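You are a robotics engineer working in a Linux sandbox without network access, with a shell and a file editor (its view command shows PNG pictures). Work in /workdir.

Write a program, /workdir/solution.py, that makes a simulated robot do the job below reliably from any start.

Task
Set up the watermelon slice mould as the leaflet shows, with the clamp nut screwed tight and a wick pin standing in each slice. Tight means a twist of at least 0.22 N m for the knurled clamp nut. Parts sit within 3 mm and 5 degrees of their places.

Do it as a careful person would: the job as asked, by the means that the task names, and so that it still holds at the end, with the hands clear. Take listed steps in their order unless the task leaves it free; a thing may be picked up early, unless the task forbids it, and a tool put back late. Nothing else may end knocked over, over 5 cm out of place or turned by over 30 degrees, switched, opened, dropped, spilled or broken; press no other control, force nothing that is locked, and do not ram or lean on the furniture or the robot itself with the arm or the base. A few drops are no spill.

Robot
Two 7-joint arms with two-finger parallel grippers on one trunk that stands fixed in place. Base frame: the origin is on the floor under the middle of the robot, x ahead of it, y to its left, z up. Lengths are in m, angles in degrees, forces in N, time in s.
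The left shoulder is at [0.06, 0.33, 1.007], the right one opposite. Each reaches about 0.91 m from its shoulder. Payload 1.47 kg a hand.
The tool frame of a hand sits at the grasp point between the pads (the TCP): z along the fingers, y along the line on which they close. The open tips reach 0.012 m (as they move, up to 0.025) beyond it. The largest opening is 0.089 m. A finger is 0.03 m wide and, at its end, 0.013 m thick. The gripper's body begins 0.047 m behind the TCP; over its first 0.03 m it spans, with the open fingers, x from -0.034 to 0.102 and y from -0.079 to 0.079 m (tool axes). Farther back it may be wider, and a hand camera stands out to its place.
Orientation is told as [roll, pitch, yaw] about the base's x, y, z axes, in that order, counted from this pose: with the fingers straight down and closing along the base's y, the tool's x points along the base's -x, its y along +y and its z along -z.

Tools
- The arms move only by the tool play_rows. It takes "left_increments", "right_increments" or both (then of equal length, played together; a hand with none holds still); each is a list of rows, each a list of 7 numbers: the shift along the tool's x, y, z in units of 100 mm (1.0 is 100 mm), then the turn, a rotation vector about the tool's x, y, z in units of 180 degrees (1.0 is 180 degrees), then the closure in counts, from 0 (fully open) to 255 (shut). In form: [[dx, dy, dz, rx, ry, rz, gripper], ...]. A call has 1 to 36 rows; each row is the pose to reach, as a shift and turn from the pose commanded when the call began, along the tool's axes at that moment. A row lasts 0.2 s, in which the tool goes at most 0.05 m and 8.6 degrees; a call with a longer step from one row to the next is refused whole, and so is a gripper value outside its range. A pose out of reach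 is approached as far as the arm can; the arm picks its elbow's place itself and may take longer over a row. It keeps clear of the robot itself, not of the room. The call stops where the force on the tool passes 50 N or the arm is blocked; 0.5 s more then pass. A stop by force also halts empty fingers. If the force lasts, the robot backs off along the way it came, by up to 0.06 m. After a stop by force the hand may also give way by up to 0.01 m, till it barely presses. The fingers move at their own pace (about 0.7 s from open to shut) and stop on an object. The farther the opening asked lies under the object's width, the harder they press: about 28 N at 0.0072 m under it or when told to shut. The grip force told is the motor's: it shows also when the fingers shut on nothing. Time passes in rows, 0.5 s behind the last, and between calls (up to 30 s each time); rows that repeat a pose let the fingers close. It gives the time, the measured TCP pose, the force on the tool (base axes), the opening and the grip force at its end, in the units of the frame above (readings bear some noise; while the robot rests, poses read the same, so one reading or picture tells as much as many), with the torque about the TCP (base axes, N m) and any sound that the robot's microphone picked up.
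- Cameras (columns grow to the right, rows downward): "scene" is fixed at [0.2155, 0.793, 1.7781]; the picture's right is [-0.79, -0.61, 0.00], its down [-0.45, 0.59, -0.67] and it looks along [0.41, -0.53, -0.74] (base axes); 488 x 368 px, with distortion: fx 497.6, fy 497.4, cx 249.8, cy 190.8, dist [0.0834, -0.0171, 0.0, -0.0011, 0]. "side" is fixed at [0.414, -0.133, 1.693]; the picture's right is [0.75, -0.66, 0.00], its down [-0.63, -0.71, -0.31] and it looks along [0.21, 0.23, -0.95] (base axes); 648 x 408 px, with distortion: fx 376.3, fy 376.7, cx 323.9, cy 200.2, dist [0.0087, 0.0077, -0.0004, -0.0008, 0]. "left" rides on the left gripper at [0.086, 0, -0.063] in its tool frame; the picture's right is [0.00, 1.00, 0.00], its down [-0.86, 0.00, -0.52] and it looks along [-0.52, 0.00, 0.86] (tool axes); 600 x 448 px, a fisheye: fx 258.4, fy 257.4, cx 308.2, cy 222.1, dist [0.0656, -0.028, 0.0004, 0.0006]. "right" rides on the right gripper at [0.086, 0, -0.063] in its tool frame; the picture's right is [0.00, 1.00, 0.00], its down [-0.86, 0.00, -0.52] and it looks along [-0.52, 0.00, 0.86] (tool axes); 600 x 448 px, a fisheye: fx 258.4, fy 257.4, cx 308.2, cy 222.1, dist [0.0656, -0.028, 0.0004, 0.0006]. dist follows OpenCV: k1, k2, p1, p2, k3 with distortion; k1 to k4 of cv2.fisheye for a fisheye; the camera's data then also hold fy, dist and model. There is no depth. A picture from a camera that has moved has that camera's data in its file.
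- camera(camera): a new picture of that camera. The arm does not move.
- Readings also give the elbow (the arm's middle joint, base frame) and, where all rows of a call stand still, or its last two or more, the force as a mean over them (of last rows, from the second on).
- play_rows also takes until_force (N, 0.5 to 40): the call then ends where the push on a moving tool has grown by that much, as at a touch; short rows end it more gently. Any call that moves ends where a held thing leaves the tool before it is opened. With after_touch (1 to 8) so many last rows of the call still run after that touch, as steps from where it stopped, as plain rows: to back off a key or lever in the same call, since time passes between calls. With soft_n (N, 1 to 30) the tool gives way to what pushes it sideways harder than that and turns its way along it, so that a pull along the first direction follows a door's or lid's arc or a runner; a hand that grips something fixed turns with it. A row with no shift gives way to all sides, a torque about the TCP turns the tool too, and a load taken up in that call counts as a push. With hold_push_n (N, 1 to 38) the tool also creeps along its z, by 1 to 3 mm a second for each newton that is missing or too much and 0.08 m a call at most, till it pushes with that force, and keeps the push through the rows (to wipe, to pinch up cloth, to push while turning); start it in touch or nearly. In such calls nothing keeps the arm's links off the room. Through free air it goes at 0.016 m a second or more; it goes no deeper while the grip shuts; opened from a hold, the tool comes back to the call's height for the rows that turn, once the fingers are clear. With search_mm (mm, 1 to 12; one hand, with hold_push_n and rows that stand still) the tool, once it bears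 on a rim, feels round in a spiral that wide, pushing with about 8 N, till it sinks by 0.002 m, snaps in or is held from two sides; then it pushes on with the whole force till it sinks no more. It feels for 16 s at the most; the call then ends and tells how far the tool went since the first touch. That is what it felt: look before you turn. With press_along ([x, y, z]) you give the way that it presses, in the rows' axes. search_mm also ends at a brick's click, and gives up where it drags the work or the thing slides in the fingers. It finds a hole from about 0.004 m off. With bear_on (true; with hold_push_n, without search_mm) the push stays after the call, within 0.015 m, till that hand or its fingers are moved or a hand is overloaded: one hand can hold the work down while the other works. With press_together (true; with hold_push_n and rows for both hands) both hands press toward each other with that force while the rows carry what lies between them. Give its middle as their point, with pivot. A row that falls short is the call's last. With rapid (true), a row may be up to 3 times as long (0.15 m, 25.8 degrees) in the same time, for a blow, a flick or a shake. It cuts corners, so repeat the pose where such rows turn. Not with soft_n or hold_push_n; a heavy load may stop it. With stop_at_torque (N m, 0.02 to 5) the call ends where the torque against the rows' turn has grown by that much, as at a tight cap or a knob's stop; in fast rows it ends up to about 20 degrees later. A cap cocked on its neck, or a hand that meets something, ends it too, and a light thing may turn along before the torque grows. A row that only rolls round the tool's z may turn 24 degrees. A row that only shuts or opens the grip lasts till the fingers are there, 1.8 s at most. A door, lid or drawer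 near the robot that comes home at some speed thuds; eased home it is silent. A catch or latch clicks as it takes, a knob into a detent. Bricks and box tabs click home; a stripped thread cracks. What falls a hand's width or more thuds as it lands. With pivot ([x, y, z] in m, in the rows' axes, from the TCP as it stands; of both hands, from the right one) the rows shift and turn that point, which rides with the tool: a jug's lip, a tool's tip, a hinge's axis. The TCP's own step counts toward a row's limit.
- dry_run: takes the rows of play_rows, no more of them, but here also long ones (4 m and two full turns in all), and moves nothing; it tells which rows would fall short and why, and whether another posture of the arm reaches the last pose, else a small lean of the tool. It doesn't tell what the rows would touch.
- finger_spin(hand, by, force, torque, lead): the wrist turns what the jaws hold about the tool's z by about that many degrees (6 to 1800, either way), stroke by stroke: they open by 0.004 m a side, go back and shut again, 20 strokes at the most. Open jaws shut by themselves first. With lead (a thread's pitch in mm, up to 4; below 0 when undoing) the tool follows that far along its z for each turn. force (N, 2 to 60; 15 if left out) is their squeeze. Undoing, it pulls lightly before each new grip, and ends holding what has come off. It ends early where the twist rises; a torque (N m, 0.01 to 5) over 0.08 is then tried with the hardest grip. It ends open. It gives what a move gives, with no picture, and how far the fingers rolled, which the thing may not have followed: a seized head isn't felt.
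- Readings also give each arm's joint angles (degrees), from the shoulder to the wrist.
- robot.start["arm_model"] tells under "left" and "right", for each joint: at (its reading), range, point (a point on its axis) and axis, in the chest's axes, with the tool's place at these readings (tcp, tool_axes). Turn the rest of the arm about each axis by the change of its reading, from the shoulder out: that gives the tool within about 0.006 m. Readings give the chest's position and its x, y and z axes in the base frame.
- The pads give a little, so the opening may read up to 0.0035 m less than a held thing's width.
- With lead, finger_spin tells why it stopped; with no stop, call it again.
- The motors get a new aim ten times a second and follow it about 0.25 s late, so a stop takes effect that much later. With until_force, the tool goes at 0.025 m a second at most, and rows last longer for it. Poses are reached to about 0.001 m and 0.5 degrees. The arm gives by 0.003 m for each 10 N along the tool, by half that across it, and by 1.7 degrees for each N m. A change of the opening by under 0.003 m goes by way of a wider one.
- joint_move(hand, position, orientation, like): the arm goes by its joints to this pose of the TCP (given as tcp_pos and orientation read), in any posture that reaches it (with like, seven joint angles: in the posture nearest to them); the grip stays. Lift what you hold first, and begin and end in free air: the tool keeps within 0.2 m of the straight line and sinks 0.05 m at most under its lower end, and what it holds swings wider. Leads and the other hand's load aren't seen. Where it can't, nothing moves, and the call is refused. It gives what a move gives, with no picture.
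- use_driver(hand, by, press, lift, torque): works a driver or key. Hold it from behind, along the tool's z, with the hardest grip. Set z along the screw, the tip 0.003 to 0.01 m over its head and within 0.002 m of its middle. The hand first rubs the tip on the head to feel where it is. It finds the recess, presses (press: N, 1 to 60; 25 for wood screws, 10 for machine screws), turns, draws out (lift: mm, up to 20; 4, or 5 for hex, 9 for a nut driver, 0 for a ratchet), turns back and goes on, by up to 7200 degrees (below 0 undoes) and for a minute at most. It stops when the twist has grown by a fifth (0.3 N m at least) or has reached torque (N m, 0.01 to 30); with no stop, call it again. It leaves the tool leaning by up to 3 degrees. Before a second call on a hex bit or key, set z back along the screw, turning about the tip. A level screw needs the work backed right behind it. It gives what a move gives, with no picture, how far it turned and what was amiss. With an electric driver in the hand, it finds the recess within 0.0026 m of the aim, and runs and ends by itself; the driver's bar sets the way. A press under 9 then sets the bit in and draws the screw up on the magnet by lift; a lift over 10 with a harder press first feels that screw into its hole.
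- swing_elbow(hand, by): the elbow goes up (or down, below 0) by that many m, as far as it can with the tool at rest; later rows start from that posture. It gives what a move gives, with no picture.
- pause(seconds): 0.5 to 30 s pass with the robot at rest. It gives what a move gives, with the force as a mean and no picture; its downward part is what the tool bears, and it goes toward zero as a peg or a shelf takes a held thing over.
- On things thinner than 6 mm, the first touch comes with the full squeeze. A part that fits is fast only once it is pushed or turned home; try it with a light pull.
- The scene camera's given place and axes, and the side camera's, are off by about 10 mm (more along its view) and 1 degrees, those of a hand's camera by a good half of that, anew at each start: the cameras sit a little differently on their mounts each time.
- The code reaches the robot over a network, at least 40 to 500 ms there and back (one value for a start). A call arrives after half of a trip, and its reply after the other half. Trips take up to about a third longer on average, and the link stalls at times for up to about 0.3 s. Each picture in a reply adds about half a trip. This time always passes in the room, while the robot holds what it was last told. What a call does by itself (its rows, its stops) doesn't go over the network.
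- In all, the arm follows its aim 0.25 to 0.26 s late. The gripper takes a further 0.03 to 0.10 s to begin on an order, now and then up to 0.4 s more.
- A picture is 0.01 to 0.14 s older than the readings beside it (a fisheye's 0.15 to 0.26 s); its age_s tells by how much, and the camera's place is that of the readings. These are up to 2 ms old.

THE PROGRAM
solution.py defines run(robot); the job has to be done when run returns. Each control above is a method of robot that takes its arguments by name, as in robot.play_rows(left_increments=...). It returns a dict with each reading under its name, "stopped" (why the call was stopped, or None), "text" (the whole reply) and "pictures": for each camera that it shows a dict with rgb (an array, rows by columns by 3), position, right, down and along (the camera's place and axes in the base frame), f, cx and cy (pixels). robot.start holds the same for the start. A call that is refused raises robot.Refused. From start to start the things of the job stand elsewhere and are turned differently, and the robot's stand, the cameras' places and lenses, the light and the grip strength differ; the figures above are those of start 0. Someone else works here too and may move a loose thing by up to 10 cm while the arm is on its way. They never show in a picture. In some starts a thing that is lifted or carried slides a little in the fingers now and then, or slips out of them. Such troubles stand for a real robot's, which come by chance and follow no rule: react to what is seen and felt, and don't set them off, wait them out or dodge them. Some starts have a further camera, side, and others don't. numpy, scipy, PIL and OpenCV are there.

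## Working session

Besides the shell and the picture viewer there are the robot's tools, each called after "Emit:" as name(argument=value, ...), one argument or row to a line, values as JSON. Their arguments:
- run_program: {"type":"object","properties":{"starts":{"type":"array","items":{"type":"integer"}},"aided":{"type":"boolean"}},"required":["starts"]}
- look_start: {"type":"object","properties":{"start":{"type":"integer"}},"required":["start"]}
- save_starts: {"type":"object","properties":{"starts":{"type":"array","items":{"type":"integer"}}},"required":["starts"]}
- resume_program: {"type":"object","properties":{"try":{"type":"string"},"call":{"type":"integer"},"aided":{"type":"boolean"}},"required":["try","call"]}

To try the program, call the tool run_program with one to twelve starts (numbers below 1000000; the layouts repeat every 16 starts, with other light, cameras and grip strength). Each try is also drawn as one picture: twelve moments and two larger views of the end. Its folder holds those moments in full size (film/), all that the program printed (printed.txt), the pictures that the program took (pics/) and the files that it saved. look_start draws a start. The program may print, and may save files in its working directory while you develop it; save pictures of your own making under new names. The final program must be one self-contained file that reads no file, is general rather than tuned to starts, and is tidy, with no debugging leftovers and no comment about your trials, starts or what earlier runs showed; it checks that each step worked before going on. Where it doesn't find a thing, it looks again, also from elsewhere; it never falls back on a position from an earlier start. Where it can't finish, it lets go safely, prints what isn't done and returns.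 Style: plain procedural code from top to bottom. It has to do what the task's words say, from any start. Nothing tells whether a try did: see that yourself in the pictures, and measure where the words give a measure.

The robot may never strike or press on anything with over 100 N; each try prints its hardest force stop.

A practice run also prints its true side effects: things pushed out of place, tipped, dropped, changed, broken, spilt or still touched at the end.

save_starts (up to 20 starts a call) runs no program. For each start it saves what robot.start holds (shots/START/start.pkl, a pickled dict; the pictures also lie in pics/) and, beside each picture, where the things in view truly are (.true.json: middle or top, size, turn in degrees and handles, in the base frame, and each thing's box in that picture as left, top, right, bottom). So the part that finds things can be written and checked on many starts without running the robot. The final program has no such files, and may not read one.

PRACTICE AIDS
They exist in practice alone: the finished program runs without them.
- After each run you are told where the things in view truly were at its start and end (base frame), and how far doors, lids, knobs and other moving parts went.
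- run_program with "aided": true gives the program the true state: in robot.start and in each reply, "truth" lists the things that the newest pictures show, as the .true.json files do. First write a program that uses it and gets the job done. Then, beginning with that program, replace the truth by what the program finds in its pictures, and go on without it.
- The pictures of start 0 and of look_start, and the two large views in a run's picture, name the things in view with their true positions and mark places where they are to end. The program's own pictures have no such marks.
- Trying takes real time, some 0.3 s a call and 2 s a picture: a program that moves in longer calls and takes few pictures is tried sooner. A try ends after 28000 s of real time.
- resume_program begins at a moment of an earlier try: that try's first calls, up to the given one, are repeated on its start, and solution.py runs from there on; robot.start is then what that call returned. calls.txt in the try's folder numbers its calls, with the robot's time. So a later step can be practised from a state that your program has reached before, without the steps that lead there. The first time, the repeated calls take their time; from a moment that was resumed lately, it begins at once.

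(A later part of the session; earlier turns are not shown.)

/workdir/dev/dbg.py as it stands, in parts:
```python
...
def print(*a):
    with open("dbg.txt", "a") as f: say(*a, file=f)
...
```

Emit:
run_program(
  starts=[400,401,402,403,404,405,406,407,408,409,410,411],
  aided=true,
)

```text
start 400: the program ran to its end; ended at 770 s after 370 calls; force stops 0; side effects: none; picture: runs/024_start400/film.png
truly, at the start (base frame, m): grooved mould core middle [0.609, 0.356, 0.755], turned 53.0 degrees; mould divider middle [0.705, 0.385, 0.763], turned 0.0 degrees; mould divider middle [0.705, 0.349, 0.763], turned 0.0 degrees; mould divider middle [0.705, 0.313, 0.763], turned 0.0 degrees; mould divider middle [0.705, 0.277, 0.763], turned 0.0 degrees; mould divider middle [0.705, 0.241, 0.763], turned 0.0 degrees; mould divider middle [0.705, 0.205, 0.763], turned 0.0 degrees; wick pin middle [0.634, -0.081, 0.769], turned 0.0 degrees; wick pin middle [0.636, -0.136, 0.769], turned 0.0 degrees; wick pin middle [0.635, -0.189, 0.769], turned 0.0 degrees; wick pin middle [0.695, -0.079, 0.769], turned 0.0 degrees; wick pin middle [0.695, -0.134, 0.769], turned 0.0 degrees; wick pin middle [0.694, -0.19, 0.769], turned 0.0 degrees; knurled clamp nut middle [0.842, -0.103, 0.758], turned 138.0 degrees; slice mould pan middle [0.685, 0.08, 0.768], turned -90.0 degrees
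truly, at the end (base frame, m): grooved mould core middle [0.685, 0.08, 0.77], turned 30.0 degrees; mould divider middle [0.648, 0.101, 0.778], turned -30.0 degrees; mould divider middle [0.649, 0.059, 0.778], turned 30.0 degrees; mould divider middle [0.685, 0.123, 0.778], turned -90.0 degrees; mould divider middle [0.721, 0.101, 0.778], turned 30.0 degrees; mould divider middle [0.722, 0.059, 0.778], turned -30.0 degrees; mould divider middle [0.685, 0.037, 0.778], turned -90.0 degrees; wick pin middle [0.662, 0.122, 0.774], turned 0.0 degrees; wick pin middle [0.636, 0.079, 0.774], turned 15.0 degrees; wick pin middle [0.659, 0.038, 0.774], turned 15.0 degrees; wick pin middle [0.708, 0.121, 0.774], turned -59.0 degrees; wick pin middle [0.733, 0.081, 0.774], turned 14.0 degrees; wick pin middle [0.71, 0.039, 0.774], turned -45.0 degrees; knurled clamp nut middle [0.685, 0.08, 0.805], turned 163.0 degrees

start 401: the program ran to its end; ended at 198 s after 86 calls; force stops 0; side effects: mould core is still touched; picture: runs/024_start401/film.png
truly, at the start (base frame, m): grooved mould core middle [0.64, 0.418, 0.746], turned -90.0 degrees; mould divider middle [0.655, 0.335, 0.763], turned 0.0 degrees; mould divider middle [0.655, 0.299, 0.763], turned 0.0 degrees; mould divider middle [0.655, 0.263, 0.763], turned 0.0 degrees; mould divider middle [0.655, 0.227, 0.763], turned 0.0 degrees; mould divider middle [0.655, 0.191, 0.763], turned 0.0 degrees; mould divider middle [0.655, 0.155, 0.763], turned 0.0 degrees; wick pin middle [0.584, -0.131, 0.769], turned 0.0 degrees; wick pin middle [0.586, -0.186, 0.769], turned 0.0 degrees; wick pin middle [0.585, -0.239, 0.769], turned 0.0 degrees; wick pin middle [0.645, -0.129, 0.769],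 turned 0.0 degrees; wick pin middle [0.645, -0.184, 0.769], turned 0.0 degrees; wick pin middle [0.644, -0.24, 0.769], turned 0.0 degrees; knurled clamp nut middle [0.539, -0.13, 0.758], turned -13.0 degrees; slice mould pan middle [0.635, 0.03, 0.768], turned -90.0 degrees; mould board middle [0.685, 0.03, 0.743], turned -90.0 degrees
truly, at the end (base frame, m): grooved mould core middle [0.466, 0.392, 0.957], turned -55.0 degrees; mould divider middle [0.655, 0.335, 0.763], turned 0.0 degrees; mould divider middle [0.655, 0.299, 0.763], turned 0.0 degrees; mould divider middle [0.655, 0.263, 0.763], turned 0.0 degrees; mould divider middle [0.655, 0.227, 0.763], turned 0.0 degrees; mould divider middle [0.655, 0.191, 0.763], turned 0.0 degrees; mould divider middle [0.655, 0.155, 0.763], turned 0.0 degrees; wick pin middle [0.584, -0.131, 0.769], turned 0.0 degrees; wick pin middle [0.586, -0.186, 0.769], turned 0.0 degrees; wick pin middle [0.585, -0.239, 0.769], turned 0.0 degrees; wick pin middle [0.645, -0.129, 0.769], turned 0.0 degrees; wick pin middle [0.645, -0.184, 0.769], turned 0.0 degrees; wick pin middle [0.644, -0.24, 0.769], turned 0.0 degrees; knurled clamp nut middle [0.539, -0.13, 0.758], turned -13.0 degrees

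start 402: the program ran to its end; ended at 203 s after 86 calls; force stops 0; side effects: mould core is still touched; picture: runs/024_start402/film.png
truly, at the start (base frame, m): grooved mould core middle [0.673, 0.364, 0.747], turned 0.0 degrees; mould divider middle [0.705, 0.285, 0.763], turned 0.0 degrees; mould divider middle [0.705, 0.249, 0.763], turned 0.0 degrees; mould divider middle [0.705, 0.213, 0.763], turned 0.0 degrees; mould divider middle [0.705, 0.177, 0.763], turned 0.0 degrees; mould divider middle [0.705, 0.141, 0.763], turned 0.0 degrees; mould divider middle [0.705, 0.105, 0.763], turned 0.0 degrees; wick pin middle [0.634, -0.181, 0.769], turned 0.0 degrees; wick pin middle [0.636, -0.236, 0.769], turned 0.0 degrees; wick pin middle [0.635, -0.289, 0.769], turned 0.0 degrees; wick pin middle [0.695, -0.179, 0.769], turned 0.0 degrees; wick pin middle [0.695, -0.234, 0.769], turned 0.0 degrees; wick pin middle [0.694, -0.29, 0.769], turned 0.0 degrees; knurled clamp nut middle [0.853, 0.194, 0.758], turned 31.0 degrees; door middle [0.0, -0.672, 0.999], turned to 0.0 degrees (shut 0.0, open 100.0)
truly, at the end (base frame, m): grooved mould core middle [0.468, -0.377, 0.958], turned 46.0 degrees; mould divider middle [0.705, 0.285, 0.763], turned 0.0 degrees; mould divider middle [0.705, 0.249, 0.763], turned 0.0 degrees; mould divider middle [0.705, 0.213, 0.763], turned 0.0 degrees; mould divider middle [0.705, 0.177, 0.763], turned 0.0 degrees; mould divider middle [0.705, 0.141, 0.763], turned 0.0 degrees; mould divider middle [0.705, 0.105, 0.763], turned 0.0 degrees; wick pin middle [0.634, -0.181, 0.769], turned 0.0 degrees; wick pin middle [0.636, -0.236, 0.769], turned 0.0 degrees; wick pin middle [0.635, -0.289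, 0.769], turned 0.0 degrees; wick pin middle [0.694, -0.179, 0.769], turned 0.0 degrees; wick pin middle [0.695, -0.234, 0.769], turned 0.0 degrees; wick pin middle [0.694, -0.29, 0.769], turned 0.0 degrees; knurled clamp nut middle [0.853, 0.194, 0.758], turned 31.0 degrees
truly, parts that move: door turns from 0 (shut) to 100 (open) degrees: 0 at the start, 0 to 0 on the way, 0 at the end

start 403: the program ran to its end; ended at 368 s after 194 calls; force stops 0; side effects: none; picture: runs/024_start403/film.png
truly, at the start (base frame, m): grooved mould core middle [0.551, 0.327, 0.755], turned 95.0 degrees; mould divider middle [0.655, 0.385, 0.763], turned 0.0 degrees; mould divider middle [0.655, 0.349, 0.763], turned 0.0 degrees; mould divider middle [0.655, 0.313, 0.763], turned 0.0 degrees; mould divider middle [0.655, 0.277, 0.763], turned 0.0 degrees; mould divider middle [0.655, 0.241, 0.763], turned 0.0 degrees; mould divider middle [0.655, 0.205, 0.763], turned 0.0 degrees; wick pin middle [0.584, -0.081, 0.769], turned 0.0 degrees; wick pin middle [0.586, -0.136, 0.769], turned 0.0 degrees; wick pin middle [0.585, -0.189, 0.769], turned 0.0 degrees; wick pin middle [0.645, -0.079, 0.769], turned 0.0 degrees; wick pin middle [0.645, -0.134, 0.769], turned 0.0 degrees; wick pin middle [0.644, -0.19, 0.769], turned 0.0 degrees; knurled clamp nut middle [0.808, 0.281, 0.758], turned -6.0 degrees; slice mould pan middle [0.635, 0.08, 0.768], turned -90.0 degrees
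truly, at the end (base frame, m): grooved mould core middle [0.635, 0.08, 0.77], turned 90.0 degrees; mould divider middle [0.699, 0.171, 0.748], turned 61.0 degrees; mould divider middle [0.598, 0.058, 0.778], turned 30.0 degrees; mould divider middle [0.636, 0.123, 0.778], turned -90.0 degrees; mould divider middle [0.672, 0.101, 0.778], turned 30.0 degrees; mould divider middle [0.672, 0.058, 0.778], turned -31.0 degrees; mould divider middle [0.635, 0.037, 0.778], turned -90.0 degrees; wick pin middle [0.584, -0.081, 0.769], turned 0.0 degrees; wick pin middle [0.586, -0.136, 0.769], turned 0.0 degrees; wick pin middle [0.585, -0.189, 0.769], turned 0.0 degrees; wick pin middle [0.644, -0.079, 0.769], turned 0.0 degrees; wick pin middle [0.645, -0.134, 0.769], turned 0.0 degrees; wick pin middle [0.644, -0.19, 0.769], turned 0.0 degrees; knurled clamp nut middle [0.808, 0.281, 0.758], turned -6.0 degrees

start 404: the program ran to its end; ended at 684 s after 362 calls; force stops 0; side effects: none; picture: runs/024_start404/film.png
truly, at the start (base frame, m): grooved mould core middle [0.722, 0.264, 0.755], turned -125.0 degrees; mould divider middle [0.655, 0.385, 0.763], turned 0.0 degrees; mould divider middle [0.655, 0.349, 0.763], turned 0.0 degrees; mould divider middle [0.655, 0.313, 0.763], turned 0.0 degrees; mould divider middle [0.655, 0.277, 0.763], turned 0.0 degrees; mould divider middle [0.655, 0.241, 0.763], turned 0.0 degrees; mould divider middle [0.655, 0.205, 0.763], turned 0.0 degrees; wick pin middle [0.584, -0.081, 0.769], turned 0.0 degrees; wick pin middle [0.586, -0.136, 0.769], turned 0.0 degrees; wick pin middle [0.585, -0.189, 0.769], turned 0.0 degrees; wick pin middle [0.645, -0.079, 0.769], turned 0.0 degrees; wick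 pin middle [0.645, -0.134, 0.769], turned 0.0 degrees; wick pin middle [0.644, -0.19, 0.769], turned 0.0 degrees; knurled clamp nut middle [0.836, 0.206, 0.758], turned -82.0 degrees; slice mould pan middle [0.635, 0.08, 0.768], turned -90.0 degrees; mould board middle [0.685, 0.08, 0.743], turned -90.0 degrees
truly, at the end (base frame, m): grooved mould core middle [0.635, 0.08, 0.77], turned -149.0 degrees; mould divider middle [0.597, 0.1, 0.778], turned -29.0 degrees; mould divider middle [0.599, 0.058, 0.778], turned 31.0 degrees; mould divider middle [0.634, 0.123, 0.778], turned -89.0 degrees; mould divider middle [0.671, 0.102, 0.778], turned 31.0 degrees; mould divider middle [0.672, 0.059, 0.778], turned -29.0 degrees; mould divider middle [0.635, 0.037, 0.778], turned -89.0 degrees; wick pin middle [0.611, 0.121, 0.774], turned 16.0 degrees; wick pin middle [0.585, 0.079, 0.774], turned 16.0 degrees; wick pin middle [0.611, 0.037, 0.774], turned 15.0 degrees; wick pin middle [0.658, 0.123, 0.774], turned 57.0 degrees; wick pin middle [0.681, 0.081, 0.774], turned 15.0 degrees; wick pin middle [0.659, 0.038, 0.774], turned 75.0 degrees; knurled clamp nut middle [0.634, 0.08, 0.805], turned -64.0 degrees

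start 405: the program ran to its end; ended at 679 s after 345 calls; force stops 0; side effects: none; picture: runs/024_start405/film.png
truly, at the start (base frame, m): grooved mould core middle [0.798, 0.27, 0.755], turned 30.0 degrees; mould divider middle [0.655, 0.335, 0.763], turned 0.0 degrees; mould divider middle [0.655, 0.299, 0.763], turned 0.0 degrees; mould divider middle [0.655, 0.263, 0.763], turned 0.0 degrees; mould divider middle [0.655, 0.227, 0.763], turned 0.0 degrees; mould divider middle [0.655, 0.191, 0.763], turned 0.0 degrees; mould divider middle [0.655, 0.155, 0.763], turned 0.0 degrees; wick pin middle [0.584, -0.131, 0.769], turned 0.0 degrees; wick pin middle [0.586, -0.186, 0.769], turned 0.0 degrees; wick pin middle [0.585, -0.239, 0.769], turned 0.0 degrees; wick pin middle [0.645, -0.129, 0.769], turned 0.0 degrees; wick pin middle [0.645, -0.184, 0.769], turned 0.0 degrees; wick pin middle [0.644, -0.24, 0.769], turned 0.0 degrees; knurled clamp nut middle [0.561, 0.151, 0.758], turned 170.0 degrees; slice mould pan middle [0.635, 0.03, 0.768], turned -90.0 degrees; door middle [-0.05, -0.622, 0.999], turned to 0.0 degrees (shut 0.0, open 100.0)
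truly, at the end (base frame, m): grooved mould core middle [0.634, 0.029, 0.77], turned 28.0 degrees; mould divider middle [0.598, 0.052, 0.778], turned -32.0 degrees; mould divider middle [0.597, 0.01, 0.778], turned 28.0 degrees; mould divider middle [0.635, 0.072, 0.778], turned -92.0 degrees; mould divider middle [0.672, 0.05, 0.778], turned 28.0 degrees; mould divider middle [0.671, 0.007, 0.778], turned -32.0 degrees; mould divider middle [0.633, -0.014, 0.778], turned -92.0 degrees; wick pin middle [0.612, 0.071, 0.774], turned 12.0 degrees; wick pin middle [0.588, 0.031, 0.774], turned 13.0 degrees; wick pin middle [0.608, -0.012, 0.774], turned 13.0 degrees; wick pin middle [0.66, 0.07, 0.774], turned 13.0 degrees; wick pin middle [0.682, 0.029, 0.774], turned 11.0 degrees; wick pin middle [0.657, -0.012, 0.774], turned 73.0 degrees; knurled clamp nut middle [0.634, 0.029, 0.805], turned 157.0 degrees
truly, parts that move: door turns from 0 (shut) to 100 (open) degrees: 0 at the start, 0 to 0 on the way, 0 at the end

start 406: the program ran to its end; ended at 222 s after 116 calls; force stops 0; side effects: mould divider2 is still touched; picture: runs/024_start406/film.png
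truly, at the start (base frame, m): grooved mould core middle [0.799, 0.214, 0.755], turned 121.0 degrees; mould divider middle [0.655, 0.335, 0.763], turned 0.0 degrees; mould divider middle [0.655, 0.299, 0.763], turned 0.0 degrees; mould divider middle [0.655, 0.263, 0.763], turned 0.0 degrees; mould divider middle [0.655, 0.227, 0.763], turned 0.0 degrees; mould divider middle [0.655, 0.191, 0.763], turned 0.0 degrees; mould divider middle [0.655, 0.155, 0.763], turned 0.0 degrees; wick pin middle [0.584, -0.131, 0.769], turned 0.0 degrees; wick pin middle [0.586, -0.186, 0.769], turned 0.0 degrees; wick pin middle [0.585, -0.239, 0.769], turned 0.0 degrees; wick pin middle [0.645, -0.129, 0.769], turned 0.0 degrees; wick pin middle [0.645, -0.184, 0.769], turned 0.0 degrees; wick pin middle [0.644, -0.24, 0.769], turned 0.0 degrees; knurled clamp nut middle [0.733, 0.254, 0.758], turned -106.0 degrees; slice mould pan middle [0.635, 0.03, 0.768], turned -90.0 degrees; mould board middle [0.685, 0.03, 0.743], turned -90.0 degrees
truly, at the end (base frame, m): grooved mould core middle [0.635, 0.03, 0.77], turned 90.0 degrees; mould divider middle [0.655, 0.335, 0.763], turned 0.0 degrees; mould divider middle [0.655, 0.299, 0.763], turned 0.0 degrees; mould divider middle [0.466, 0.39, 0.939], turned 0.0 degrees; mould divider middle [0.672, 0.051, 0.778], turned 30.0 degrees; mould divider middle [0.672, 0.009, 0.778], turned -30.0 degrees; mould divider middle [0.635, -0.013, 0.778], turned -90.0 degrees; wick pin middle [0.584, -0.131, 0.769], turned 0.0 degrees; wick pin middle [0.586, -0.186, 0.769], turned 0.0 degrees; wick pin middle [0.585, -0.239, 0.769], turned 0.0 degrees; wick pin middle [0.645, -0.129, 0.769], turned 0.0 degrees; wick pin middle [0.645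, -0.184, 0.769], turned 0.0 degrees; wick pin middle [0.644, -0.24, 0.769], turned 0.0 degrees; knurled clamp nut middle [0.733, 0.254, 0.758], turned -106.0 degrees

start 407: the program ran to its end; ended at 896 s after 418 calls; force stops 0; side effects: none; picture: runs/024_start407/film.png
truly, at the start (base frame, m): grooved mould core middle [0.582, 0.354, 0.755], turned -149.0 degrees; mould divider middle [0.655, 0.385, 0.763], turned 0.0 degrees; mould divider middle [0.655, 0.349, 0.763], turned 0.0 degrees; mould divider middle [0.655, 0.313, 0.763], turned 0.0 degrees; mould divider middle [0.655, 0.277, 0.763], turned 0.0 degrees; mould divider middle [0.655, 0.241, 0.763], turned 0.0 degrees; mould divider middle [0.655, 0.205, 0.763], turned 0.0 degrees; wick pin middle [0.584, -0.081, 0.769], turned 0.0 degrees; wick pin middle [0.586, -0.136, 0.769], turned 0.0 degrees; wick pin middle [0.585, -0.189, 0.769], turned 0.0 degrees; wick pin middle [0.645, -0.079, 0.769], turned 0.0 degrees; wick pin middle [0.645, -0.134, 0.769], turned 0.0 degrees; wick pin middle [0.644, -0.19, 0.769], turned 0.0 degrees; knurled clamp nut middle [0.731, -0.192, 0.758], turned -143.0 degrees; slice mould pan middle [0.635, 0.08, 0.768], turned -90.0 degrees
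truly, at the end (base frame, m): grooved mould core middle [0.635, 0.08, 0.77], turned -149.0 degrees; mould divider middle [0.598, 0.1, 0.778], turned -29.0 degrees; mould divider middle [0.598, 0.058, 0.778], turned 30.0 degrees; mould divider middle [0.635, 0.122, 0.778], turned -89.0 degrees; mould divider middle [0.672, 0.102, 0.778], turned 31.0 degrees; mould divider middle [0.672, 0.059, 0.778], turned -30.0 degrees; mould divider middle [0.635, 0.037, 0.778], turned -90.0 degrees; wick pin middle [0.611, 0.121, 0.774], turned 16.0 degrees; wick pin middle [0.585, 0.081, 0.774], turned 15.0 degrees; wick pin middle [0.611, 0.04, 0.774], turned 15.0 degrees; wick pin middle [0.659, 0.123, 0.774], turned 61.0 degrees; wick pin middle [0.684, 0.081, 0.774], turned 14.0 degrees; wick pin middle [0.659, 0.04, 0.774], turned 76.0 degrees; knurled clamp nut middle [0.635, 0.08, 0.805], turned -119.0 degrees

start 408: the program ran to its end; ended at 227 s after 89 calls; force stops 0; side effects: mould divider5 is still touched; picture: runs/024_start408/film.png
truly, at the start (base frame, m): grooved mould core middle [0.721, 0.256, 0.755], turned -24.0 degrees; mould divider middle [0.655, 0.385, 0.763], turned 0.0 degrees; mould divider middle [0.655, 0.349, 0.763], turned 0.0 degrees; mould divider middle [0.655, 0.313, 0.763], turned 0.0 degrees; mould divider middle [0.655, 0.277, 0.763], turned 0.0 degrees; mould divider middle [0.655, 0.241, 0.763], turned 0.0 degrees; mould divider middle [0.655, 0.205, 0.763], turned 0.0 degrees; wick pin middle [0.584, -0.081, 0.769], turned 0.0 degrees; wick pin middle [0.586, -0.136, 0.769], turned 0.0 degrees; wick pin middle [0.585, -0.189, 0.769], turned 0.0 degrees; wick pin middle [0.645, -0.079, 0.769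], turned 0.0 degrees; wick pin middle [0.645, -0.134, 0.769], turned 0.0 degrees; wick pin middle [0.644, -0.19, 0.769], turned 0.0 degrees; knurled clamp nut middle [0.777, -0.167, 0.758], turned -147.0 degrees; slice mould pan middle [0.635, 0.08, 0.768], turned -90.0 degrees; mould board middle [0.685, 0.08, 0.743], turned -90.0 degrees
truly, at the end (base frame, m): grooved mould core middle [0.635, 0.08, 0.77], turned -28.0 degrees; mould divider middle [0.655, 0.385, 0.763], turned 0.0 degrees; mould divider middle [0.655, 0.349, 0.763], turned 0.0 degrees; mould divider middle [0.655, 0.313, 0.763], turned 0.0 degrees; mould divider middle [0.655, 0.277, 0.763], turned 0.0 degrees; mould divider middle [0.655, 0.241, 0.763], turned 0.0 degrees; mould divider middle [0.469, 0.442, 0.953], turned -1.0 degrees; wick pin middle [0.584, -0.081, 0.769], turned 0.0 degrees; wick pin middle [0.586, -0.136, 0.769], turned 0.0 degrees; wick pin middle [0.585, -0.189, 0.769], turned 0.0 degrees; wick pin middle [0.645, -0.079, 0.769], turned 0.0 degrees; wick pin middle [0.645, -0.134, 0.769], turned 0.0 degrees; wick pin middle [0.644, -0.19, 0.769], turned 0.0 degrees; knurled clamp nut middle [0.777, -0.167, 0.758], turned -147.0 degrees

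start 409: the program ran to its end; ended at 357 s after 173 calls; force stops 0; side effects: mould knob is still touched; picture: runs/024_start409/film.png
truly, at the start (base frame, m): grooved mould core middle [0.556, 0.34, 0.755], turned 129.0 degrees; mould divider middle [0.655, 0.385, 0.763], turned 0.0 degrees; mould divider middle [0.655, 0.349, 0.763], turned 0.0 degrees; mould divider middle [0.655, 0.313, 0.763], turned 0.0 degrees; mould divider middle [0.655, 0.277, 0.763], turned 0.0 degrees; mould divider middle [0.655, 0.241, 0.763], turned 0.0 degrees; mould divider middle [0.655, 0.205, 0.763], turned 0.0 degrees; wick pin middle [0.584, -0.081, 0.769], turned 0.0 degrees; wick pin middle [0.586, -0.136, 0.769], turned 0.0 degrees; wick pin middle [0.585, -0.189, 0.769], turned 0.0 degrees; wick pin middle [0.645, -0.079, 0.769], turned 0.0 degrees; wick pin middle [0.645, -0.134, 0.769], turned 0.0 degrees; wick pin middle [0.644, -0.19, 0.769], turned 0.0 degrees; knurled clamp nut middle [0.7, -0.223, 0.758], turned 179.0 degrees; slice mould pan middle [0.635, 0.08, 0.768], turned -90.0 degrees
truly, at the end (base frame, m): grooved mould core middle [0.627, 0.068, 0.77], turned 89.0 degrees; mould divider middle [0.59, 0.091, 0.778], turned -32.0 degrees; mould divider middle [0.589, 0.048, 0.778], turned 28.0 degrees; mould divider middle [0.627, 0.111, 0.778], turned -90.0 degrees; mould divider middle [0.664, 0.089, 0.778], turned 29.0 degrees; mould divider middle [0.663, 0.047, 0.778], turned -31.0 degrees; mould divider middle [0.625, 0.026, 0.778], turned -91.0 degrees; wick pin middle [0.584, -0.081, 0.769], turned 0.0 degrees; wick pin middle [0.586, -0.136, 0.769], turned 0.0 degrees; wick pin middle [0.585, -0.189, 0.769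], turned 0.0 degrees; wick pin middle [0.644, -0.079, 0.769], turned 0.0 degrees; wick pin middle [0.645, -0.134, 0.769], turned 0.0 degrees; wick pin middle [0.644, -0.19, 0.769], turned 0.0 degrees; knurled clamp nut middle [0.466, -0.276, 0.952], turned 177.0 degrees; slice mould pan middle [0.626, 0.069, 0.768], turned -91.0 degrees

start 410: the program ran to its end; ended at 695 s after 374 calls; force stops 0; side effects: none; picture: runs/024_start410/film.png
truly, at the start (base frame, m): grooved mould core middle [0.753, -0.024, 0.755], turned 86.0 degrees; mould divider middle [0.655, 0.235, 0.763], turned 0.0 degrees; mould divider middle [0.655, 0.199, 0.763], turned 0.0 degrees; mould divider middle [0.655, 0.163, 0.763], turned 0.0 degrees; mould divider middle [0.655, 0.127, 0.763], turned 0.0 degrees; mould divider middle [0.655, 0.091, 0.763], turned 0.0 degrees; mould divider middle [0.655, 0.055, 0.763], turned 0.0 degrees; wick pin middle [0.584, -0.231, 0.769], turned 0.0 degrees; wick pin middle [0.586, -0.286, 0.769], turned 0.0 degrees; wick pin middle [0.585, -0.339, 0.769], turned 0.0 degrees; wick pin middle [0.645, -0.229, 0.769], turned 0.0 degrees; wick pin middle [0.645, -0.284, 0.769], turned 0.0 degrees; wick pin middle [0.644, -0.34, 0.769], turned 0.0 degrees; knurled clamp nut middle [0.54, -0.319, 0.758], turned 151.0 degrees; slice mould pan middle [0.635, -0.07, 0.768], turned -90.0 degrees; mould board middle [0.685, -0.07, 0.743], turned -90.0 degrees
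truly, at the end (base frame, m): grooved mould core middle [0.633, -0.071, 0.77], turned 90.0 degrees; mould divider middle [0.596, -0.049, 0.778], turned -30.0 degrees; mould divider middle [0.597, -0.091, 0.778], turned 30.0 degrees; mould divider middle [0.633, -0.028, 0.778], turned -90.0 degrees; mould divider middle [0.67, -0.05, 0.778], turned 30.0 degrees; mould divider middle [0.67, -0.092, 0.778], turned -30.0 degrees; mould divider middle [0.633, -0.113, 0.778], turned 90.0 degrees; wick pin middle [0.608, -0.03, 0.774], turned -45.0 degrees; wick pin middle [0.584, -0.071, 0.774], turned 30.0 degrees; wick pin middle [0.61, -0.111, 0.774], turned 30.0 degrees; wick pin middle [0.657, -0.03, 0.774], turned 15.0 degrees; wick pin middle [0.683, -0.07, 0.774], turned 32.0 degrees; wick pin middle [0.658, -0.113, 0.774], turned -30.0 degrees; knurled clamp nut middle [0.633, -0.071, 0.805], turned -167.0 degrees

start 411: the program ran to its end; ended at 192 s after 87 calls; force stops 0; side effects: mould divider4 is still touched; picture: runs/024_start411/film.png
truly, at the start (base frame, m): grooved mould core middle [0.677, 0.305, 0.755], turned -18.0 degrees; mould divider middle [0.755, 0.385, 0.763], turned 0.0 degrees; mould divider middle [0.755, 0.349, 0.763], turned 0.0 degrees; mould divider middle [0.755, 0.313, 0.763], turned 0.0 degrees; mould divider middle [0.755, 0.277, 0.763], turned 0.0 degrees; mould divider middle [0.755, 0.241, 0.763], turned 0.0 degrees; mould divider middle [0.755, 0.205, 0.763], turned 0.0 degrees; wick pin middle [0.684, -0.081, 0.769], turned 0.0 degrees; wick pin middle [0.686, -0.136, 0.769], turned 0.0 degrees; wick pin middle [0.685, -0.189, 0.769], turned 0.0 degrees; wick pin middle [0.745,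 -0.079, 0.769], turned 0.0 degrees; wick pin middle [0.745, -0.134, 0.769], turned 0.0 degrees; wick pin middle [0.744, -0.19, 0.769], turned 0.0 degrees; knurled clamp nut middle [0.859, 0.178, 0.758], turned 153.0 degrees
truly, at the end (base frame, m): grooved mould core middle [0.735, 0.08, 0.77], turned -29.0 degrees; mould divider middle [0.755, 0.385, 0.763], turned 0.0 degrees; mould divider middle [0.755, 0.349, 0.763], turned 0.0 degrees; mould divider middle [0.755, 0.313, 0.763], turned 0.0 degrees; mould divider middle [0.755, 0.277, 0.763], turned 0.0 degrees; mould divider middle [0.465, 0.441, 0.95], turned 0.0 degrees; mould divider middle [0.736, 0.037, 0.778], turned -90.0 degrees; wick pin middle [0.684, -0.081, 0.769], turned 0.0 degrees; wick pin middle [0.686, -0.136, 0.769], turned 0.0 degrees; wick pin middle [0.685, -0.189, 0.769], turned 0.0 degrees; wick pin middle [0.745, -0.079, 0.769], turned 0.0 degrees; wick pin middle [0.745, -0.134, 0.769], turned 0.0 degrees; wick pin middle [0.744, -0.19, 0.769], turned 0.0 degrees; knurled clamp nut middle [0.859, 0.178, 0.758], turned 153.0 degrees
```

```bash
cd /workdir; for s in 401 402 406; do echo == $s; tail -32 runs/024_start$s/dbg.txt | cut -c1-200 | grep -v "pic "; done
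```

```text
== 401
  match [139.] [0.554]
   update core true-est [-1.   1.3 -1.4] dyaw 0.0 tilt 0 est 0.1
PLAN core 0 c61 t156 left pan [ -0.  10. 270.] [  0.  10. 150.] [ 0. 15.] [0.641  0.4167 0.7314]
  match [139.] [0.6547]
   update core true-est [-0.2 -1.6 -1.4] dyaw -0.3 tilt 0 est 0.1
PLAN core 0 c64 t162 left pan [ -0.  10. 150.] [  0.  10. 150.] [ 0. 15.] [0.6402 0.4196 0.7314]
  match [138.] [0.6377]
   update core true-est [-2.2  0.2 -1.4] dyaw -0.2 tilt 0 est 0.1
  match [168.] [0.506]
   update core true-est [-1.9  0.9 -1.4] dyaw -0.1 tilt 0 est 0.2
   at c72 t176 err [-0.1  0.6  1.5] F [-0.2, -0.1, 0.6] Mz -0.03 w 0.0538
   shut c73 t177 err [-0.2  0.5  1.2] F [-1.4, 0.5, 0.4] Mz 0.01 w 0.034
   lifted core true-est [-1.8  1.6 -1.3] dyaw -0.1 tilt 0 est 0.2
   pan [0.635  0.0302 0.7386] -0.09 [([0.635, 0.03, 0.768], -90.0)]
   hover core true-est [-1.4  1.6 -1.7] dyaw 0.3 tilt 0 est 0.1
  match [124.] [0.2661]
   entry -1.6 c78 t186 err [ 1.2 -1.   1.9] F [2.6, -1.8, 0.5] Mz 0.01 w 0.034
!! blocked
   entry -4.0 c80 t189 err [ 0.3 -0.  -0.5] F [0.2, 0.2, -0.7] Mz 0.01 w 0.034
   down 1.4 c81 t191 err [ 0.6 -0.1  3.4] F [-1.6, -1.5, 5.5] Mz 0.02 w 0.034
   down 1.4 c82 t192 err [ 0.1 -0.1  3.4] F [-4.3, 1.0, 6.5] Mz 0.0 w 0.034
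   down 1.4 c83 t194 err [ 0.  -0.1  3.4] F [-3.0, 1.1, 6.7] Mz -0.03 w 0.034
   down 1.4 c84 t195 err [0.  0.  3.4] F [-2.6, 1.2, 5.6] Mz -0.03 w 0.034
Trying again: the core does not go in
!! TROUBLE c85 t195 [([0.635, 0.03, 0.77], -90.0, 0)]
Not done: the core does not go in
END t198
== 402
   entry -1.5 c60 t158 err [0.2 1.2 2. ] F [-0.9, 1.0, 4.8] Mz 0.03 w 0.0346
!! blocked
   entry 1.9 c62 t161 err [ 0.5 -0.3  5.4] F [-3.0, -0.7, 7.6] Mz 0.02 w 0.0346
!! blocked
   entry -1.5 c64 t165 err [ 0.4 -1.4  2. ] F [-2.2, -4.3, 6.1] Mz 0.03 w 0.0346
!! blocked
   entry -1.5 c66 t168 err [1.1 0.1 2. ] F [2.6, 0.0, 3.7] Mz 0.0 w 0.0346
!! blocked
   entry 2.0 c68 t172 err [0.3 0.4 5.5] F [-1.5, -0.7, 6.8] Mz 0.06 w 0.0346
!! blocked
   entry -1.5 c70 t175 err [-1.4 -1.3  2. ] F [-4.1, -4.9, 4.9] Mz 0.02 w 0.0346
!! blocked
   entry -1.6 c72 t178 err [ 1.5 -1.   1.9] F [0.9, -2.3, 3.5] Mz 0.04 w 0.0346
!! blocked
   entry -1.5 c74 t182 err [1.5 1.8 2. ] F [2.8, 1.8, 2.3] Mz -0.03 w 0.0346
!! blocked
   entry 1.6 c76 t186 err [1.1 1.3 5.1] F [-2.4, 0.7, 8.0] Mz 0.02 w 0.0346
!! blocked
   entry 1.9 c78 t189 err [-0.4  0.4  5.4] F [-4.7, -2.6, 8.5] Mz 0.06 w 0.0346
!! blocked
   entry 1.3 c80 t192 err [ 0.2 -0.4  4.8] F [-2.3, -5.5, 8.4] Mz 0.02 w 0.0346
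!! blocked
   entry 1.4 c82 t196 err [1.1 0.8 4.9] F [-0.6, -1.9, 7.7] Mz -0.06 w 0.0346
!! blocked
   down 28.7 c83 t197 err [-0.1  1.   0. ] F [0.3, -0.3, 0.0] Mz -0.02 w 0.0346
Trying again: the core does not go in
!! TROUBLE c84 t197 [([0.682, -0.02, 0.801], -49.0, 8)]
Not done: the core does not go in
  ## call 85 right hand out of reach, approached as far as the arm can: row 1
  elbow [1.6, 50.1, 26.2, 77.6, 5.3, 47.5, 104.1] [-0.1  1.1  0. ]
END t203
== 406
   pan [0.6355 0.0304 0.739 ] -0.10 [([0.635, 0.03, 0.768], -90.0)]
   hover divider true-est [-0.4 -0.1 -0.2] dyaw -0.5 tilt 0 est 0.1
  match [59.] [0.7627]
   entry -4.5 c94 t188 err [ 0.4 -0.1 -1. ] F [0.0, 0.5, -0.5] Mz 0.02 w 0.0024
   down -0.1 c95 t190 err [ 0.3 -0.1  1.9] F [-3.4, -0.1, 4.5] Mz 0.01 w 0.0024
   in divider true-est [-0.9 -0.5  0.1] dyaw 0.4 tilt 0 est 0.1
   seated divider true-est [-0.3  0.6  0.5] dyaw -0.1 tilt 0 est 0.4
  off [ 0.1763 -0.2092 -0.5389] 0.43898898951807286
  match [141.] [0.9787]
PLAN divider 4 c98 t194 left pan [ -0.  10. 180.] [ 0. 10. 90.] [ 0. 15.] [0.6554 0.2632 0.7389]
  board [-0.5601 -0.9438  0.0203]
  match [132.] [0.7803]
   update divider true-est [-0.4 -0.2  0.1] dyaw 0.2 tilt 0 est 0.1
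   at c104 t203 err [1.8 0.9 0.3] F [-0.5, -0.2, -0.3] Mz 0.01 w 0.018
   shut c105 t204 err [ 1.8  0.4 -0.7] F [-0.7, -1.2, -0.7] Mz 0.01 w 0.0025
   lifted divider true-est [ -0.6  -0.3 -15.6] dyaw 0.1 tilt 1 est 0.1
   pan [0.6352 0.03   0.739 ] -0.04 [([0.635, 0.03, 0.768], -90.0)]
   hover divider true-est [  0.2  -0.4 -15.9] dyaw 0.3 tilt 1 est 0.4
  match [55.] [0.6182]
   entry -3.3 c110 t213 err [0.9 0.3 0.2] F [-0.8, 0.0, -0.1] Mz 0.03 w 0.0027
   down 17.2 c111 t215 err [0.1 0.1 0. ] F [-1.3, 0.6, 0.2] Mz 0.03 w 0.0023
   down 17.1 c112 t216 err [0.1 0.1 0. ] F [-1.5, 0.8, 1.3] Mz 0.04 w 0.0023
   down 17.1 c113 t217 err [0.2 0.2 0. ] F [-1.7, 0.7, 0.3] Mz 0.07 w 0.0023
   down 17.0 c114 t218 err [0.2 0.1 0. ] F [-1.4, -0.1, 0.6] Mz 0.04 w 0.0023
Trying again: the divider does not go in
!! TROUBLE c115 t218 [([0.655, 0.335, 0.763], 0.0, 0), ([0.655, 0.299, 0.763], 0.0, 0), ([0.635, 0.072, 0.779], -90.0, 3), ([0.672, 0.051, 0.778], 30.0, 0), ([0.672, 0.009, 0.778], -30.0, 0), ([0.635,
Not done: the divider does not go in
END t222
```

```bash
cd /workdir && for s in 408 409 411 403; do echo == $s; tail -22 runs/024_start$s/dbg.txt | cut -c1-200 | grep -v "pic "; done; echo; grep "lifted\|hover\|  in " runs/024*/dbg.txt | awk '{print}' | python3 -c "
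import sys,re,numpy as np
for l in sys.stdin:
    m=re.search(r'true-est \[(.*?)\].*tilt (\d+) est ([\d.]+)',l)
    if m:
        v=np.array(m.group(1).split(),float)
        if np.linalg.norm(v)>2.5 or abs(int(m.group(2))-float(m.group(3)))>2.5: print(l.strip()[9:])
"; grep -h "left the tool\|thud" runs/024*/dbg.txt | cut -c1-200
```

```text
== 408
PLAN divider 1 c71 t191 left pan [  0.  10. 180.] [ 0. 10. 90.] [ 0. 15.] [0.6551 0.2051 0.7383]
  board [-0.3993 -1.3698 -0.0644]
  match [130.] [0.7538]
   update divider true-est [-0.3  0.3  0.7] dyaw 0.1 tilt 0 est 0.8
   at c77 t204 err [1.6 0.4 0.3] F [-0.7, -0.7, -0.6] Mz -0.01 w 0.0184
   shut c78 t205 err [1.6 0.4 0.4] F [-0.3, 0.7, -0.4] Mz 0.01 w 0.0024
   lifted divider true-est [-0.5  0.6 -0. ] dyaw -0.0 tilt 0 est 0.0
   pan [0.6349 0.08   0.7387] -0.06 [([0.635, 0.08, 0.768], -90.0)]
   hover divider true-est [-0.2  0.3 -0.3] dyaw -0.4 tilt 2 est 0.1
  match [53.] [1.]
   entry -2.8 c83 t216 err [1.2 0.1 0.7] F [-1.4, 2.1, 3.2] Mz 0.0 w 0.0024
   down 1.9 c84 t218 err [-0.1  0.  -0. ] F [-0.3, 0.4, 1.4] Mz -0.01 w 0.0024
   down 1.7 c85 t220 err [ 0.1 -0.3  3.7] F [-3.1, 1.6, 5.5] Mz -0.08 w 0.0024
   down 1.7 c86 t221 err [0.  0.  3.7] F [-3.2, 2.0, 5.2] Mz -0.01 w 0.0024
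   down 1.7 c87 t223 err [ 0.  -0.1  3.7] F [-3.4, 1.1, 5.6] Mz -0.03 w 0.0024
Trying again: the divider does not go in
!! TROUBLE c88 t223 [([0.655, 0.385, 0.763], 0.0, 0), ([0.655, 0.349, 0.763], 0.0, 0), ([0.655, 0.313, 0.763], 0.0, 0), ([0.655, 0.277, 0.763], 0.0, 0), ([0.655, 0.241, 0.763], 0.0, 0), ([0.636, 0.037
Not done: the divider does not go in
END t227
== 409
   shut c156 t327 err [1.  1.4 0.2] F [-0.5, 0.4, -0.2] Mz 0.04 w 0.0321
   lifted nut true-est [-0.4 -0.2 -0.7] dyaw -2.7 tilt 0 est 0.2
   pan [0.6351 0.0802 0.7388] -0.02 [([0.635, 0.08, 0.768], -90.0)]
   hover nut true-est [-0.  -0.5  0.1] dyaw -2.8 tilt 0 est 0.3
  match [99.] [0.2121]
   entry -0.0 c161 t337 err [1.5 1.3 3.5] F [-1.8, -1.5, 4.6] Mz 0.02 w 0.0321
!! blocked
   entry -0.1 c163 t341 err [0.7 0.9 3.4] F [-2.9, -2.8, 3.6] Mz -0.01 w 0.0321
!! blocked
   entry 0.5 c165 t344 err [1.5 2.1 4. ] F [-1.0, 0.0, 4.7] Mz -0.01 w 0.0321
!! blocked
   entry -2.9 c167 t348 err [1.7 1.  0.6] F [1.3, -1.5, 1.6] Mz 0.01 w 0.0321
   down 1.1 c168 t349 err [1.3 0.8 1.2] F [-0.1, -0.5, 0.4] Mz -0.02 w 0.0321
   down 1.1 c169 t350 err [1.3 0.8 1.2] F [0.3, -0.3, 0.6] Mz -0.03 w 0.0321
   down 1.1 c170 t352 err [1.3 0.8 1.2] F [-0.4, -0.6, 0.8] Mz 0.01 w 0.0321
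   down 1.1 c171 t353 err [1.3 0.8 1.2] F [0.1, -0.5, -0.6] Mz 0.02 w 0.0321
Trying again: the nut does not go in
!! TROUBLE c172 t353 [([0.635, 0.08, 0.812], -153.0, 0)]
Not done: the nut does not go in
END t357
== 411
  board [-0.3528 -1.5583 -0.0357]
  match [118.] [0.9322]
   update divider true-est [-0.4 -0.4  0.9] dyaw -0.1 tilt 0 est 0.7
   at c73 t170 err [ 0.6 -1.7  2.9] F [0.6, 0.1, -0.3] Mz -0.01 w 0.0179
   shut c74 t171 err [ 0.5 -1.2  2.7] F [-0.5, -0.2, 0.6] Mz 0.04 w 0.0023
   lifted divider true-est [ 0.1 -0.1  0.2] dyaw 0.2 tilt 0 est 0.2
   pan [0.735  0.08   0.7387] -0.00 [([0.735, 0.08, 0.768], -90.0)]
   hover divider true-est [0.  0.2 0.7] dyaw -0.0 tilt 0 est 0.1
  match [49.] [0.8776]
   entry -1.3 c79 t179 err [1.9 0.1 2.2] F [-0.2, 0.7, 0.2] Mz 0.04 w 0.0023
!! blocked
   entry -2.4 c81 t183 err [0.5 1.2 1.1] F [0.1, -0.1, -0.8] Mz -0.02 w 0.0023
   down 29.3 c82 t184 err [0.6 1.1 0.1] F [-0.9, 0.4, 1.2] Mz 0.01 w 0.0023
   down 29.2 c83 t185 err [0.5 1.  0. ] F [-1.2, -0.3, 0.3] Mz -0.03 w 0.0023
   down 28.7 c84 t187 err [0.4 0.8 0. ] F [-0.6, 0.8, 1.1] Mz 0.02 w 0.0023
   down 29.0 c85 t188 err [0.5 0.4 0. ] F [-3.6, 1.9, 1.7] Mz 0.02 w 0.0023
Trying again: the divider does not go in
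!! TROUBLE c86 t188 [([0.755, 0.385, 0.763], 0.0, 0), ([0.755, 0.349, 0.763], 0.0, 0), ([0.755, 0.313, 0.763], 0.0, 0), ([0.755, 0.277, 0.763], 0.0, 0), ([0.773, 0.059, 0.808], -30.0, 0), ([0.736, 0.0
Not done: the divider does not go in
END t192
== 403
  match [221.] [0.9367]
   update divider true-est [ 0.  -0.5 -0.6] dyaw 0.3 tilt 90 est 89.8
   at c171 t319 err [-0.2  0.9  0.1] F [0.5, 0.5, -0.2] Mz 0.0 w 0.0721
   shut c172 t321 err [-0.2  1.   0.5] F [-1.0, 0.2, 0.3] Mz -0.02 w 0.0593
   lifted divider true-est [-0.6 -0.9  0.2] dyaw -0.7 tilt 90 est 89.8
  ## call 174 heard: thud | stopped in row 8 (left hand): the held thing left the tool; the commanded pose is now the measured one
Trying again: stopped in row 8 (left hand): the held thing left the tool; the commanded pose is now the measured one
!! TROUBLE c175 t324 [([0.699, 0.171, 0.748], 61.0, 104), ([0.598, 0.058, 0.778], 30.0, 0), ([0.636, 0.123, 0.778], -90.0, 0), ([0.672, 0.101, 0.778], 30.0, 0), ([0.672, 0.058, 0.778], -31.0, 0), ([0.
search divider [0.6968 0.1755 0.7549] 0.9024161076704929
Trying again: no hand can get hold of the divider
!! TROUBLE c193 t358 [([0.699, 0.171, 0.748], 61.0, 104), ([0.598, 0.058, 0.778], 30.0, 0), ([0.636, 0.123, 0.778], -90.0, 0), ([0.672, 0.101, 0.778], 30.0, 0), ([0.672, 0.058, 0.778], -31.0, 0), ([0.
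Not done: a divider could not be put in its place
END t368

start400/dbg.txt:   lifted pin true-est [-0.3 -0.  -0.1] dyaw 0.1 tilt 3 est 0.1
start400/dbg.txt:   hover pin true-est [0.  0.6 0.3] dyaw -0.1 tilt 3 est 0.1
start400/dbg.txt:   lifted pin true-est [-0.6  0.2  0.1] dyaw 0.1 tilt 3 est 0.1
start400/dbg.txt:   hover pin true-est [-0.   0.4 -0.1] dyaw -0.1 tilt 3 est 0.0
start400/dbg.txt:   in pin true-est [-0.4  0.4 -0.1] dyaw -0.1 tilt 3 est 0.1
start400/dbg.txt:   in pin true-est [0.6 0.1 0.3] dyaw 0.1 tilt 3 est 0.2
start401/dbg.txt:   lifted core true-est [-1.8  1.6 -1.3] dyaw -0.1 tilt 0 est 0.2
start401/dbg.txt:   hover core true-est [-1.4  1.6 -1.7] dyaw 0.3 tilt 0 est 0.1
start402/dbg.txt:   lifted core true-est [ 0.1 -0.1 -0.2] dyaw 21.3 tilt 90 est 86.0
start402/dbg.txt:   hover core true-est [-0.4  0.4  0.9] dyaw -19.6 tilt 94 est 90.1
start402/dbg.txt:   in core true-est [-0.4  0.3  0.3] dyaw -19.6 tilt 94 est 90.1
start404/dbg.txt:   lifted pin true-est [ 0.4 -1.6  0.3] dyaw 0.0 tilt 3 est 0.1
start404/dbg.txt:   hover pin true-est [ 1.5 -1.5  0.1] dyaw 0.1 tilt 3 est 0.3
start404/dbg.txt:   in pin true-est [ 1.2 -0.9  0.3] dyaw 0.1 tilt 3 est 0.2
start404/dbg.txt:   in pin true-est [0.2 0.2 0.1] dyaw 0.2 tilt 3 est 0.1
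start405/dbg.txt:   in pin true-est [ 0.3 -0.2  0.9] dyaw 0.1 tilt 3 est 0.1
start406/dbg.txt:   lifted divider true-est [ -0.6  -0.3 -15.6] dyaw 0.1 tilt 1 est 0.1
start406/dbg.txt:   hover divider true-est [  0.2  -0.4 -15.9] dyaw 0.3 tilt 1 est 0.4
start407/dbg.txt:   in pin true-est [ 0.4 -0.4  0.2] dyaw 0.4 tilt 3 est 0.2
start407/dbg.txt:   lifted pin true-est [-0.7 -0.5  0.4] dyaw -0.0 tilt 3 est 0.2
start407/dbg.txt:   hover pin true-est [ 0.5 -1.   0.1] dyaw 0.5 tilt 3 est 0.2
start407/dbg.txt:   in pin true-est [ 0.3 -1.3  0.3] dyaw 0.5 tilt 3 est 0.3
start410/dbg.txt:   lifted nut true-est [-2.5  0.2  0.6] dyaw 2.1 tilt 0 est 0.1
start410/dbg.txt:   in nut true-est [-2.2 -1.3 -0.1] dyaw 2.9 tilt 0 est 0.1
start410/dbg.txt:   lifted pin true-est [-0.5  0.1  0.3] dyaw 0.0 tilt 4 est 0.0
start410/dbg.txt:   hover pin true-est [0.1 0.6 0.7] dyaw 0.0 tilt 3 est 0.3
  ## call 143 stopped in row 12 (left hand): the held thing left the tool; the commanded pose is now the measured one
Trying again: stopped in row 12 (left hand): the held thing left the tool; the commanded pose is now the measured one
  ## call 174 heard: thud | stopped in row 8 (left hand): the held thing left the tool; the commanded pose is now the measured one
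Trying again: stopped in row 8 (left hand): the held thing left the tool; the commanded pose is now the measured one
```

```bash
cd /workdir && grep -v "pic " runs/024_start403/dbg.txt | sed -n '/PLAN divider 6/,$p' | cut -c1-210 | head -24; echo; grep -v "pic " runs/024_start402/dbg.txt | head -42 | cut -c1-200
```

```text
PLAN divider 6 c134 t248 left pan [  0.  10. 180.] [  0.  10. 150.] [ 0. 15.] [0.6555 0.385  0.7385]
  board [-0.5901  1.3116  0.0253]
  match [124.] [0.621]
   update divider true-est [-1.  -0.9  0.5] dyaw -0.1 tilt 0 est 2.2
   at c140 t257 err [ 0.3 -0.3 -1.2] F [0.1, 0.0, 0.2] Mz 0.03 w 0.0179
   shut c141 t258 err [ 0.3 -0.3 -1.1] F [0.2, 0.2, -0.1] Mz 0.04 w 0.0023
   lifted divider true-est [-1.1  0.1 -0.1] dyaw 0.1 tilt 0 est 0.1
  ## call 143 stopped in row 12 (left hand): the held thing left the tool; the commanded pose is now the measured one
Trying again: stopped in row 12 (left hand): the held thing left the tool; the commanded pose is now the measured one
!! TROUBLE c144 t262 [([0.639, 0.215, 0.754], 12.0, 90), ([0.598, 0.058, 0.778], 30.0, 0), ([0.636, 0.123, 0.778], -90.0, 0), ([0.672, 0.101, 0.778], 30.0, 0), ([0.672, 0.058, 0.778], -31.0, 0), ([0.635, 0.037,
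search divider [0.6323 0.2155 0.7638] 0.8986249282299721
PLAN divider 6 c161 t297 left board [  0.  10. 102.] [ -0.  10. 150.] [-15.  20.] [0.6338 0.2389 0.7546]
  ## call 163 left hand out of reach, approached as far as the arm can: row 1
  elbow [23.9, 27.1, -16.0, 99.2, 18.5, 52.6, 102.2] [ 0.3  0.1 -0.4]
  match [193.] [0.943]
   update divider true-est [ 0.3 -0.1 -0.6] dyaw 0.3 tilt 90 est 90.0
  match [221.] [0.9367]
   update divider true-est [ 0.  -0.5 -0.6] dyaw 0.3 tilt 90 est 89.8
   at c171 t319 err [-0.2  0.9  0.1] F [0.5, 0.5, -0.2] Mz 0.0 w 0.0721
   shut c172 t321 err [-0.2  1.   0.5] F [-1.0, 0.2, 0.3] Mz -0.02 w 0.0593
   lifted divider true-est [-0.6 -0.9  0.2] dyaw -0.7 tilt 90 est 89.8
  ## call 174 heard: thud | stopped in row 8 (left hand): the held thing left the tool; the commanded pose is now the measured one
Trying again: stopped in row 8 (left hand): the held thing left the tool; the commanded pose is now the measured one
!! TROUBLE c175 t324 [([0.699, 0.171, 0.748], 61.0, 104), ([0.598, 0.058, 0.778], 30.0, 0), ([0.636, 0.123, 0.778], -90.0, 0), ([0.672, 0.101, 0.778], 30.0, 0), ([0.672, 0.058, 0.778], -31.0, 0), ([0.635, 0.037

rough [ 0.685 -0.021  0.79 ]
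  ## call 14 right hand out of reach, approached as far as the arm can: row 1
  elbow [23.5, 34.8, 17.5, 76.1, -13.6, 60.8, 16.3] [ 0.7 -0.7 -0.1]
  ## call 19 right hand out of reach, approached as far as the arm can: row 1
  elbow [3.0, 55.1, 10.5, 56.2, 28.3, 74.3, -125.1] [-0.7  0.7  0.5]
calibrated [ 0.685  -0.0199  0.7389] [ 0.685  -0.0196  0.7387] 0.00011240000892457219
search core [0.6758 0.3645 0.7512] 0.9044117647058825
search nut [0.8496 0.1896 0.7565] 0.8877887788778878
PLAN core 0 c30 t68 left board [11.  1. 90.] [  0.   5. 150.] [ 0. 19.] [0.6727 0.3489 0.7452]
  ## call 31 left hand out of reach, approached as far as the arm can: row 1
  elbow [58.3, 57.6, -22.7, 55.9, -19.1, 69.1, 123.5] [ 0.7  0.  -0.3]
  match [133.] [0.9173]
   update core true-est [ 0.2 -0.3  0.7] dyaw 21.7 tilt 90 est 85.9
  match [156.] [0.8462]
   update core true-est [0.2 0.  0.7] dyaw 21.7 tilt 90 est 85.9
   at c38 t114 err [ 0.1  0.  -1. ] F [-0.9, -0.3, 0.5] Mz 0.0 w 0.0539
   shut c39 t116 err [ 0.2  0.  -0.8] F [-0.2, -0.8, -0.6] Mz -0.01 w 0.0336
   lifted core true-est [ 0.1 -0.1 -0.2] dyaw 21.3 tilt 90 est 86.0
  ## call 41 left hand out of reach, approached as far as the arm can: row 1
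  elbow [-18.9, 52.1, 23.3, 71.9, -18.9, 70.6, -84.1] [ 0.1  0.2 -0.7]
   hover core true-est [-0.4  0.4  0.9] dyaw -19.6 tilt 94 est 90.1
  match [115.] [0.3826]
   down 0.9 c44 t125 err [-0.2  0.2  0. ] F [0.1, -0.4, 0.5] Mz -0.01 w 0.0336
   in core true-est [-0.4  0.3  0.3] dyaw -19.6 tilt 94 est 90.1
PLAN core 0 c46 t128 right pan [  0.  65. 150.] [  0. -25.  90.] [-6. 19.] [0.6288 0.0924 0.7557]
  board [-0.0245 -1.1386 -0.0344]
  match [113.] [0.6283]
   update core true-est [-0.9  2.3  2. ] dyaw -29.4 tilt 90 est 96.1
   at c52 t142 err [ 0.5 -0.1 -2.2] F [-0.2, 1.1, -0.1] Mz 0.01 w 0.054
   shut c53 t143 err [ 0.5 -0.1 -2.1] F [0.0, -0.1, 0.0] Mz 0.02 w 0.0346
   lifted core true-est [-0.7  0.6 -0.3] dyaw -10.1 tilt 90 est 89.9
   pan [ 0.6848 -0.0199  0.7389] 0.06 [([0.685, -0.02, 0.768], -90.0)]
   hover core true-est [-0.4 -0.4  0.4] dyaw -20.8 tilt 0 est 0.1
  match [101.] [0.3465]
   entry -1.6 c58 t154 err [ 0.2 -0.   1.9] F [-2.2, -0.7, 4.4] Mz 0.0 w 0.0346
!! blocked
   entry -1.5 c60 t158 err [0.2 1.2 2. ] F [-0.9, 1.0, 4.8] Mz 0.03 w 0.0346
!! blocked
   entry 1.9 c62 t161 err [ 0.5 -0.3  5.4] F [-3.0, -0.7, 7.6] Mz 0.02 w 0.0346
!! blocked
   entry -1.5 c64 t165 err [ 0.4 -1.4  2. ] F [-2.2, -4.3, 6.1] Mz 0.03 w 0.0346
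!! blocked
```

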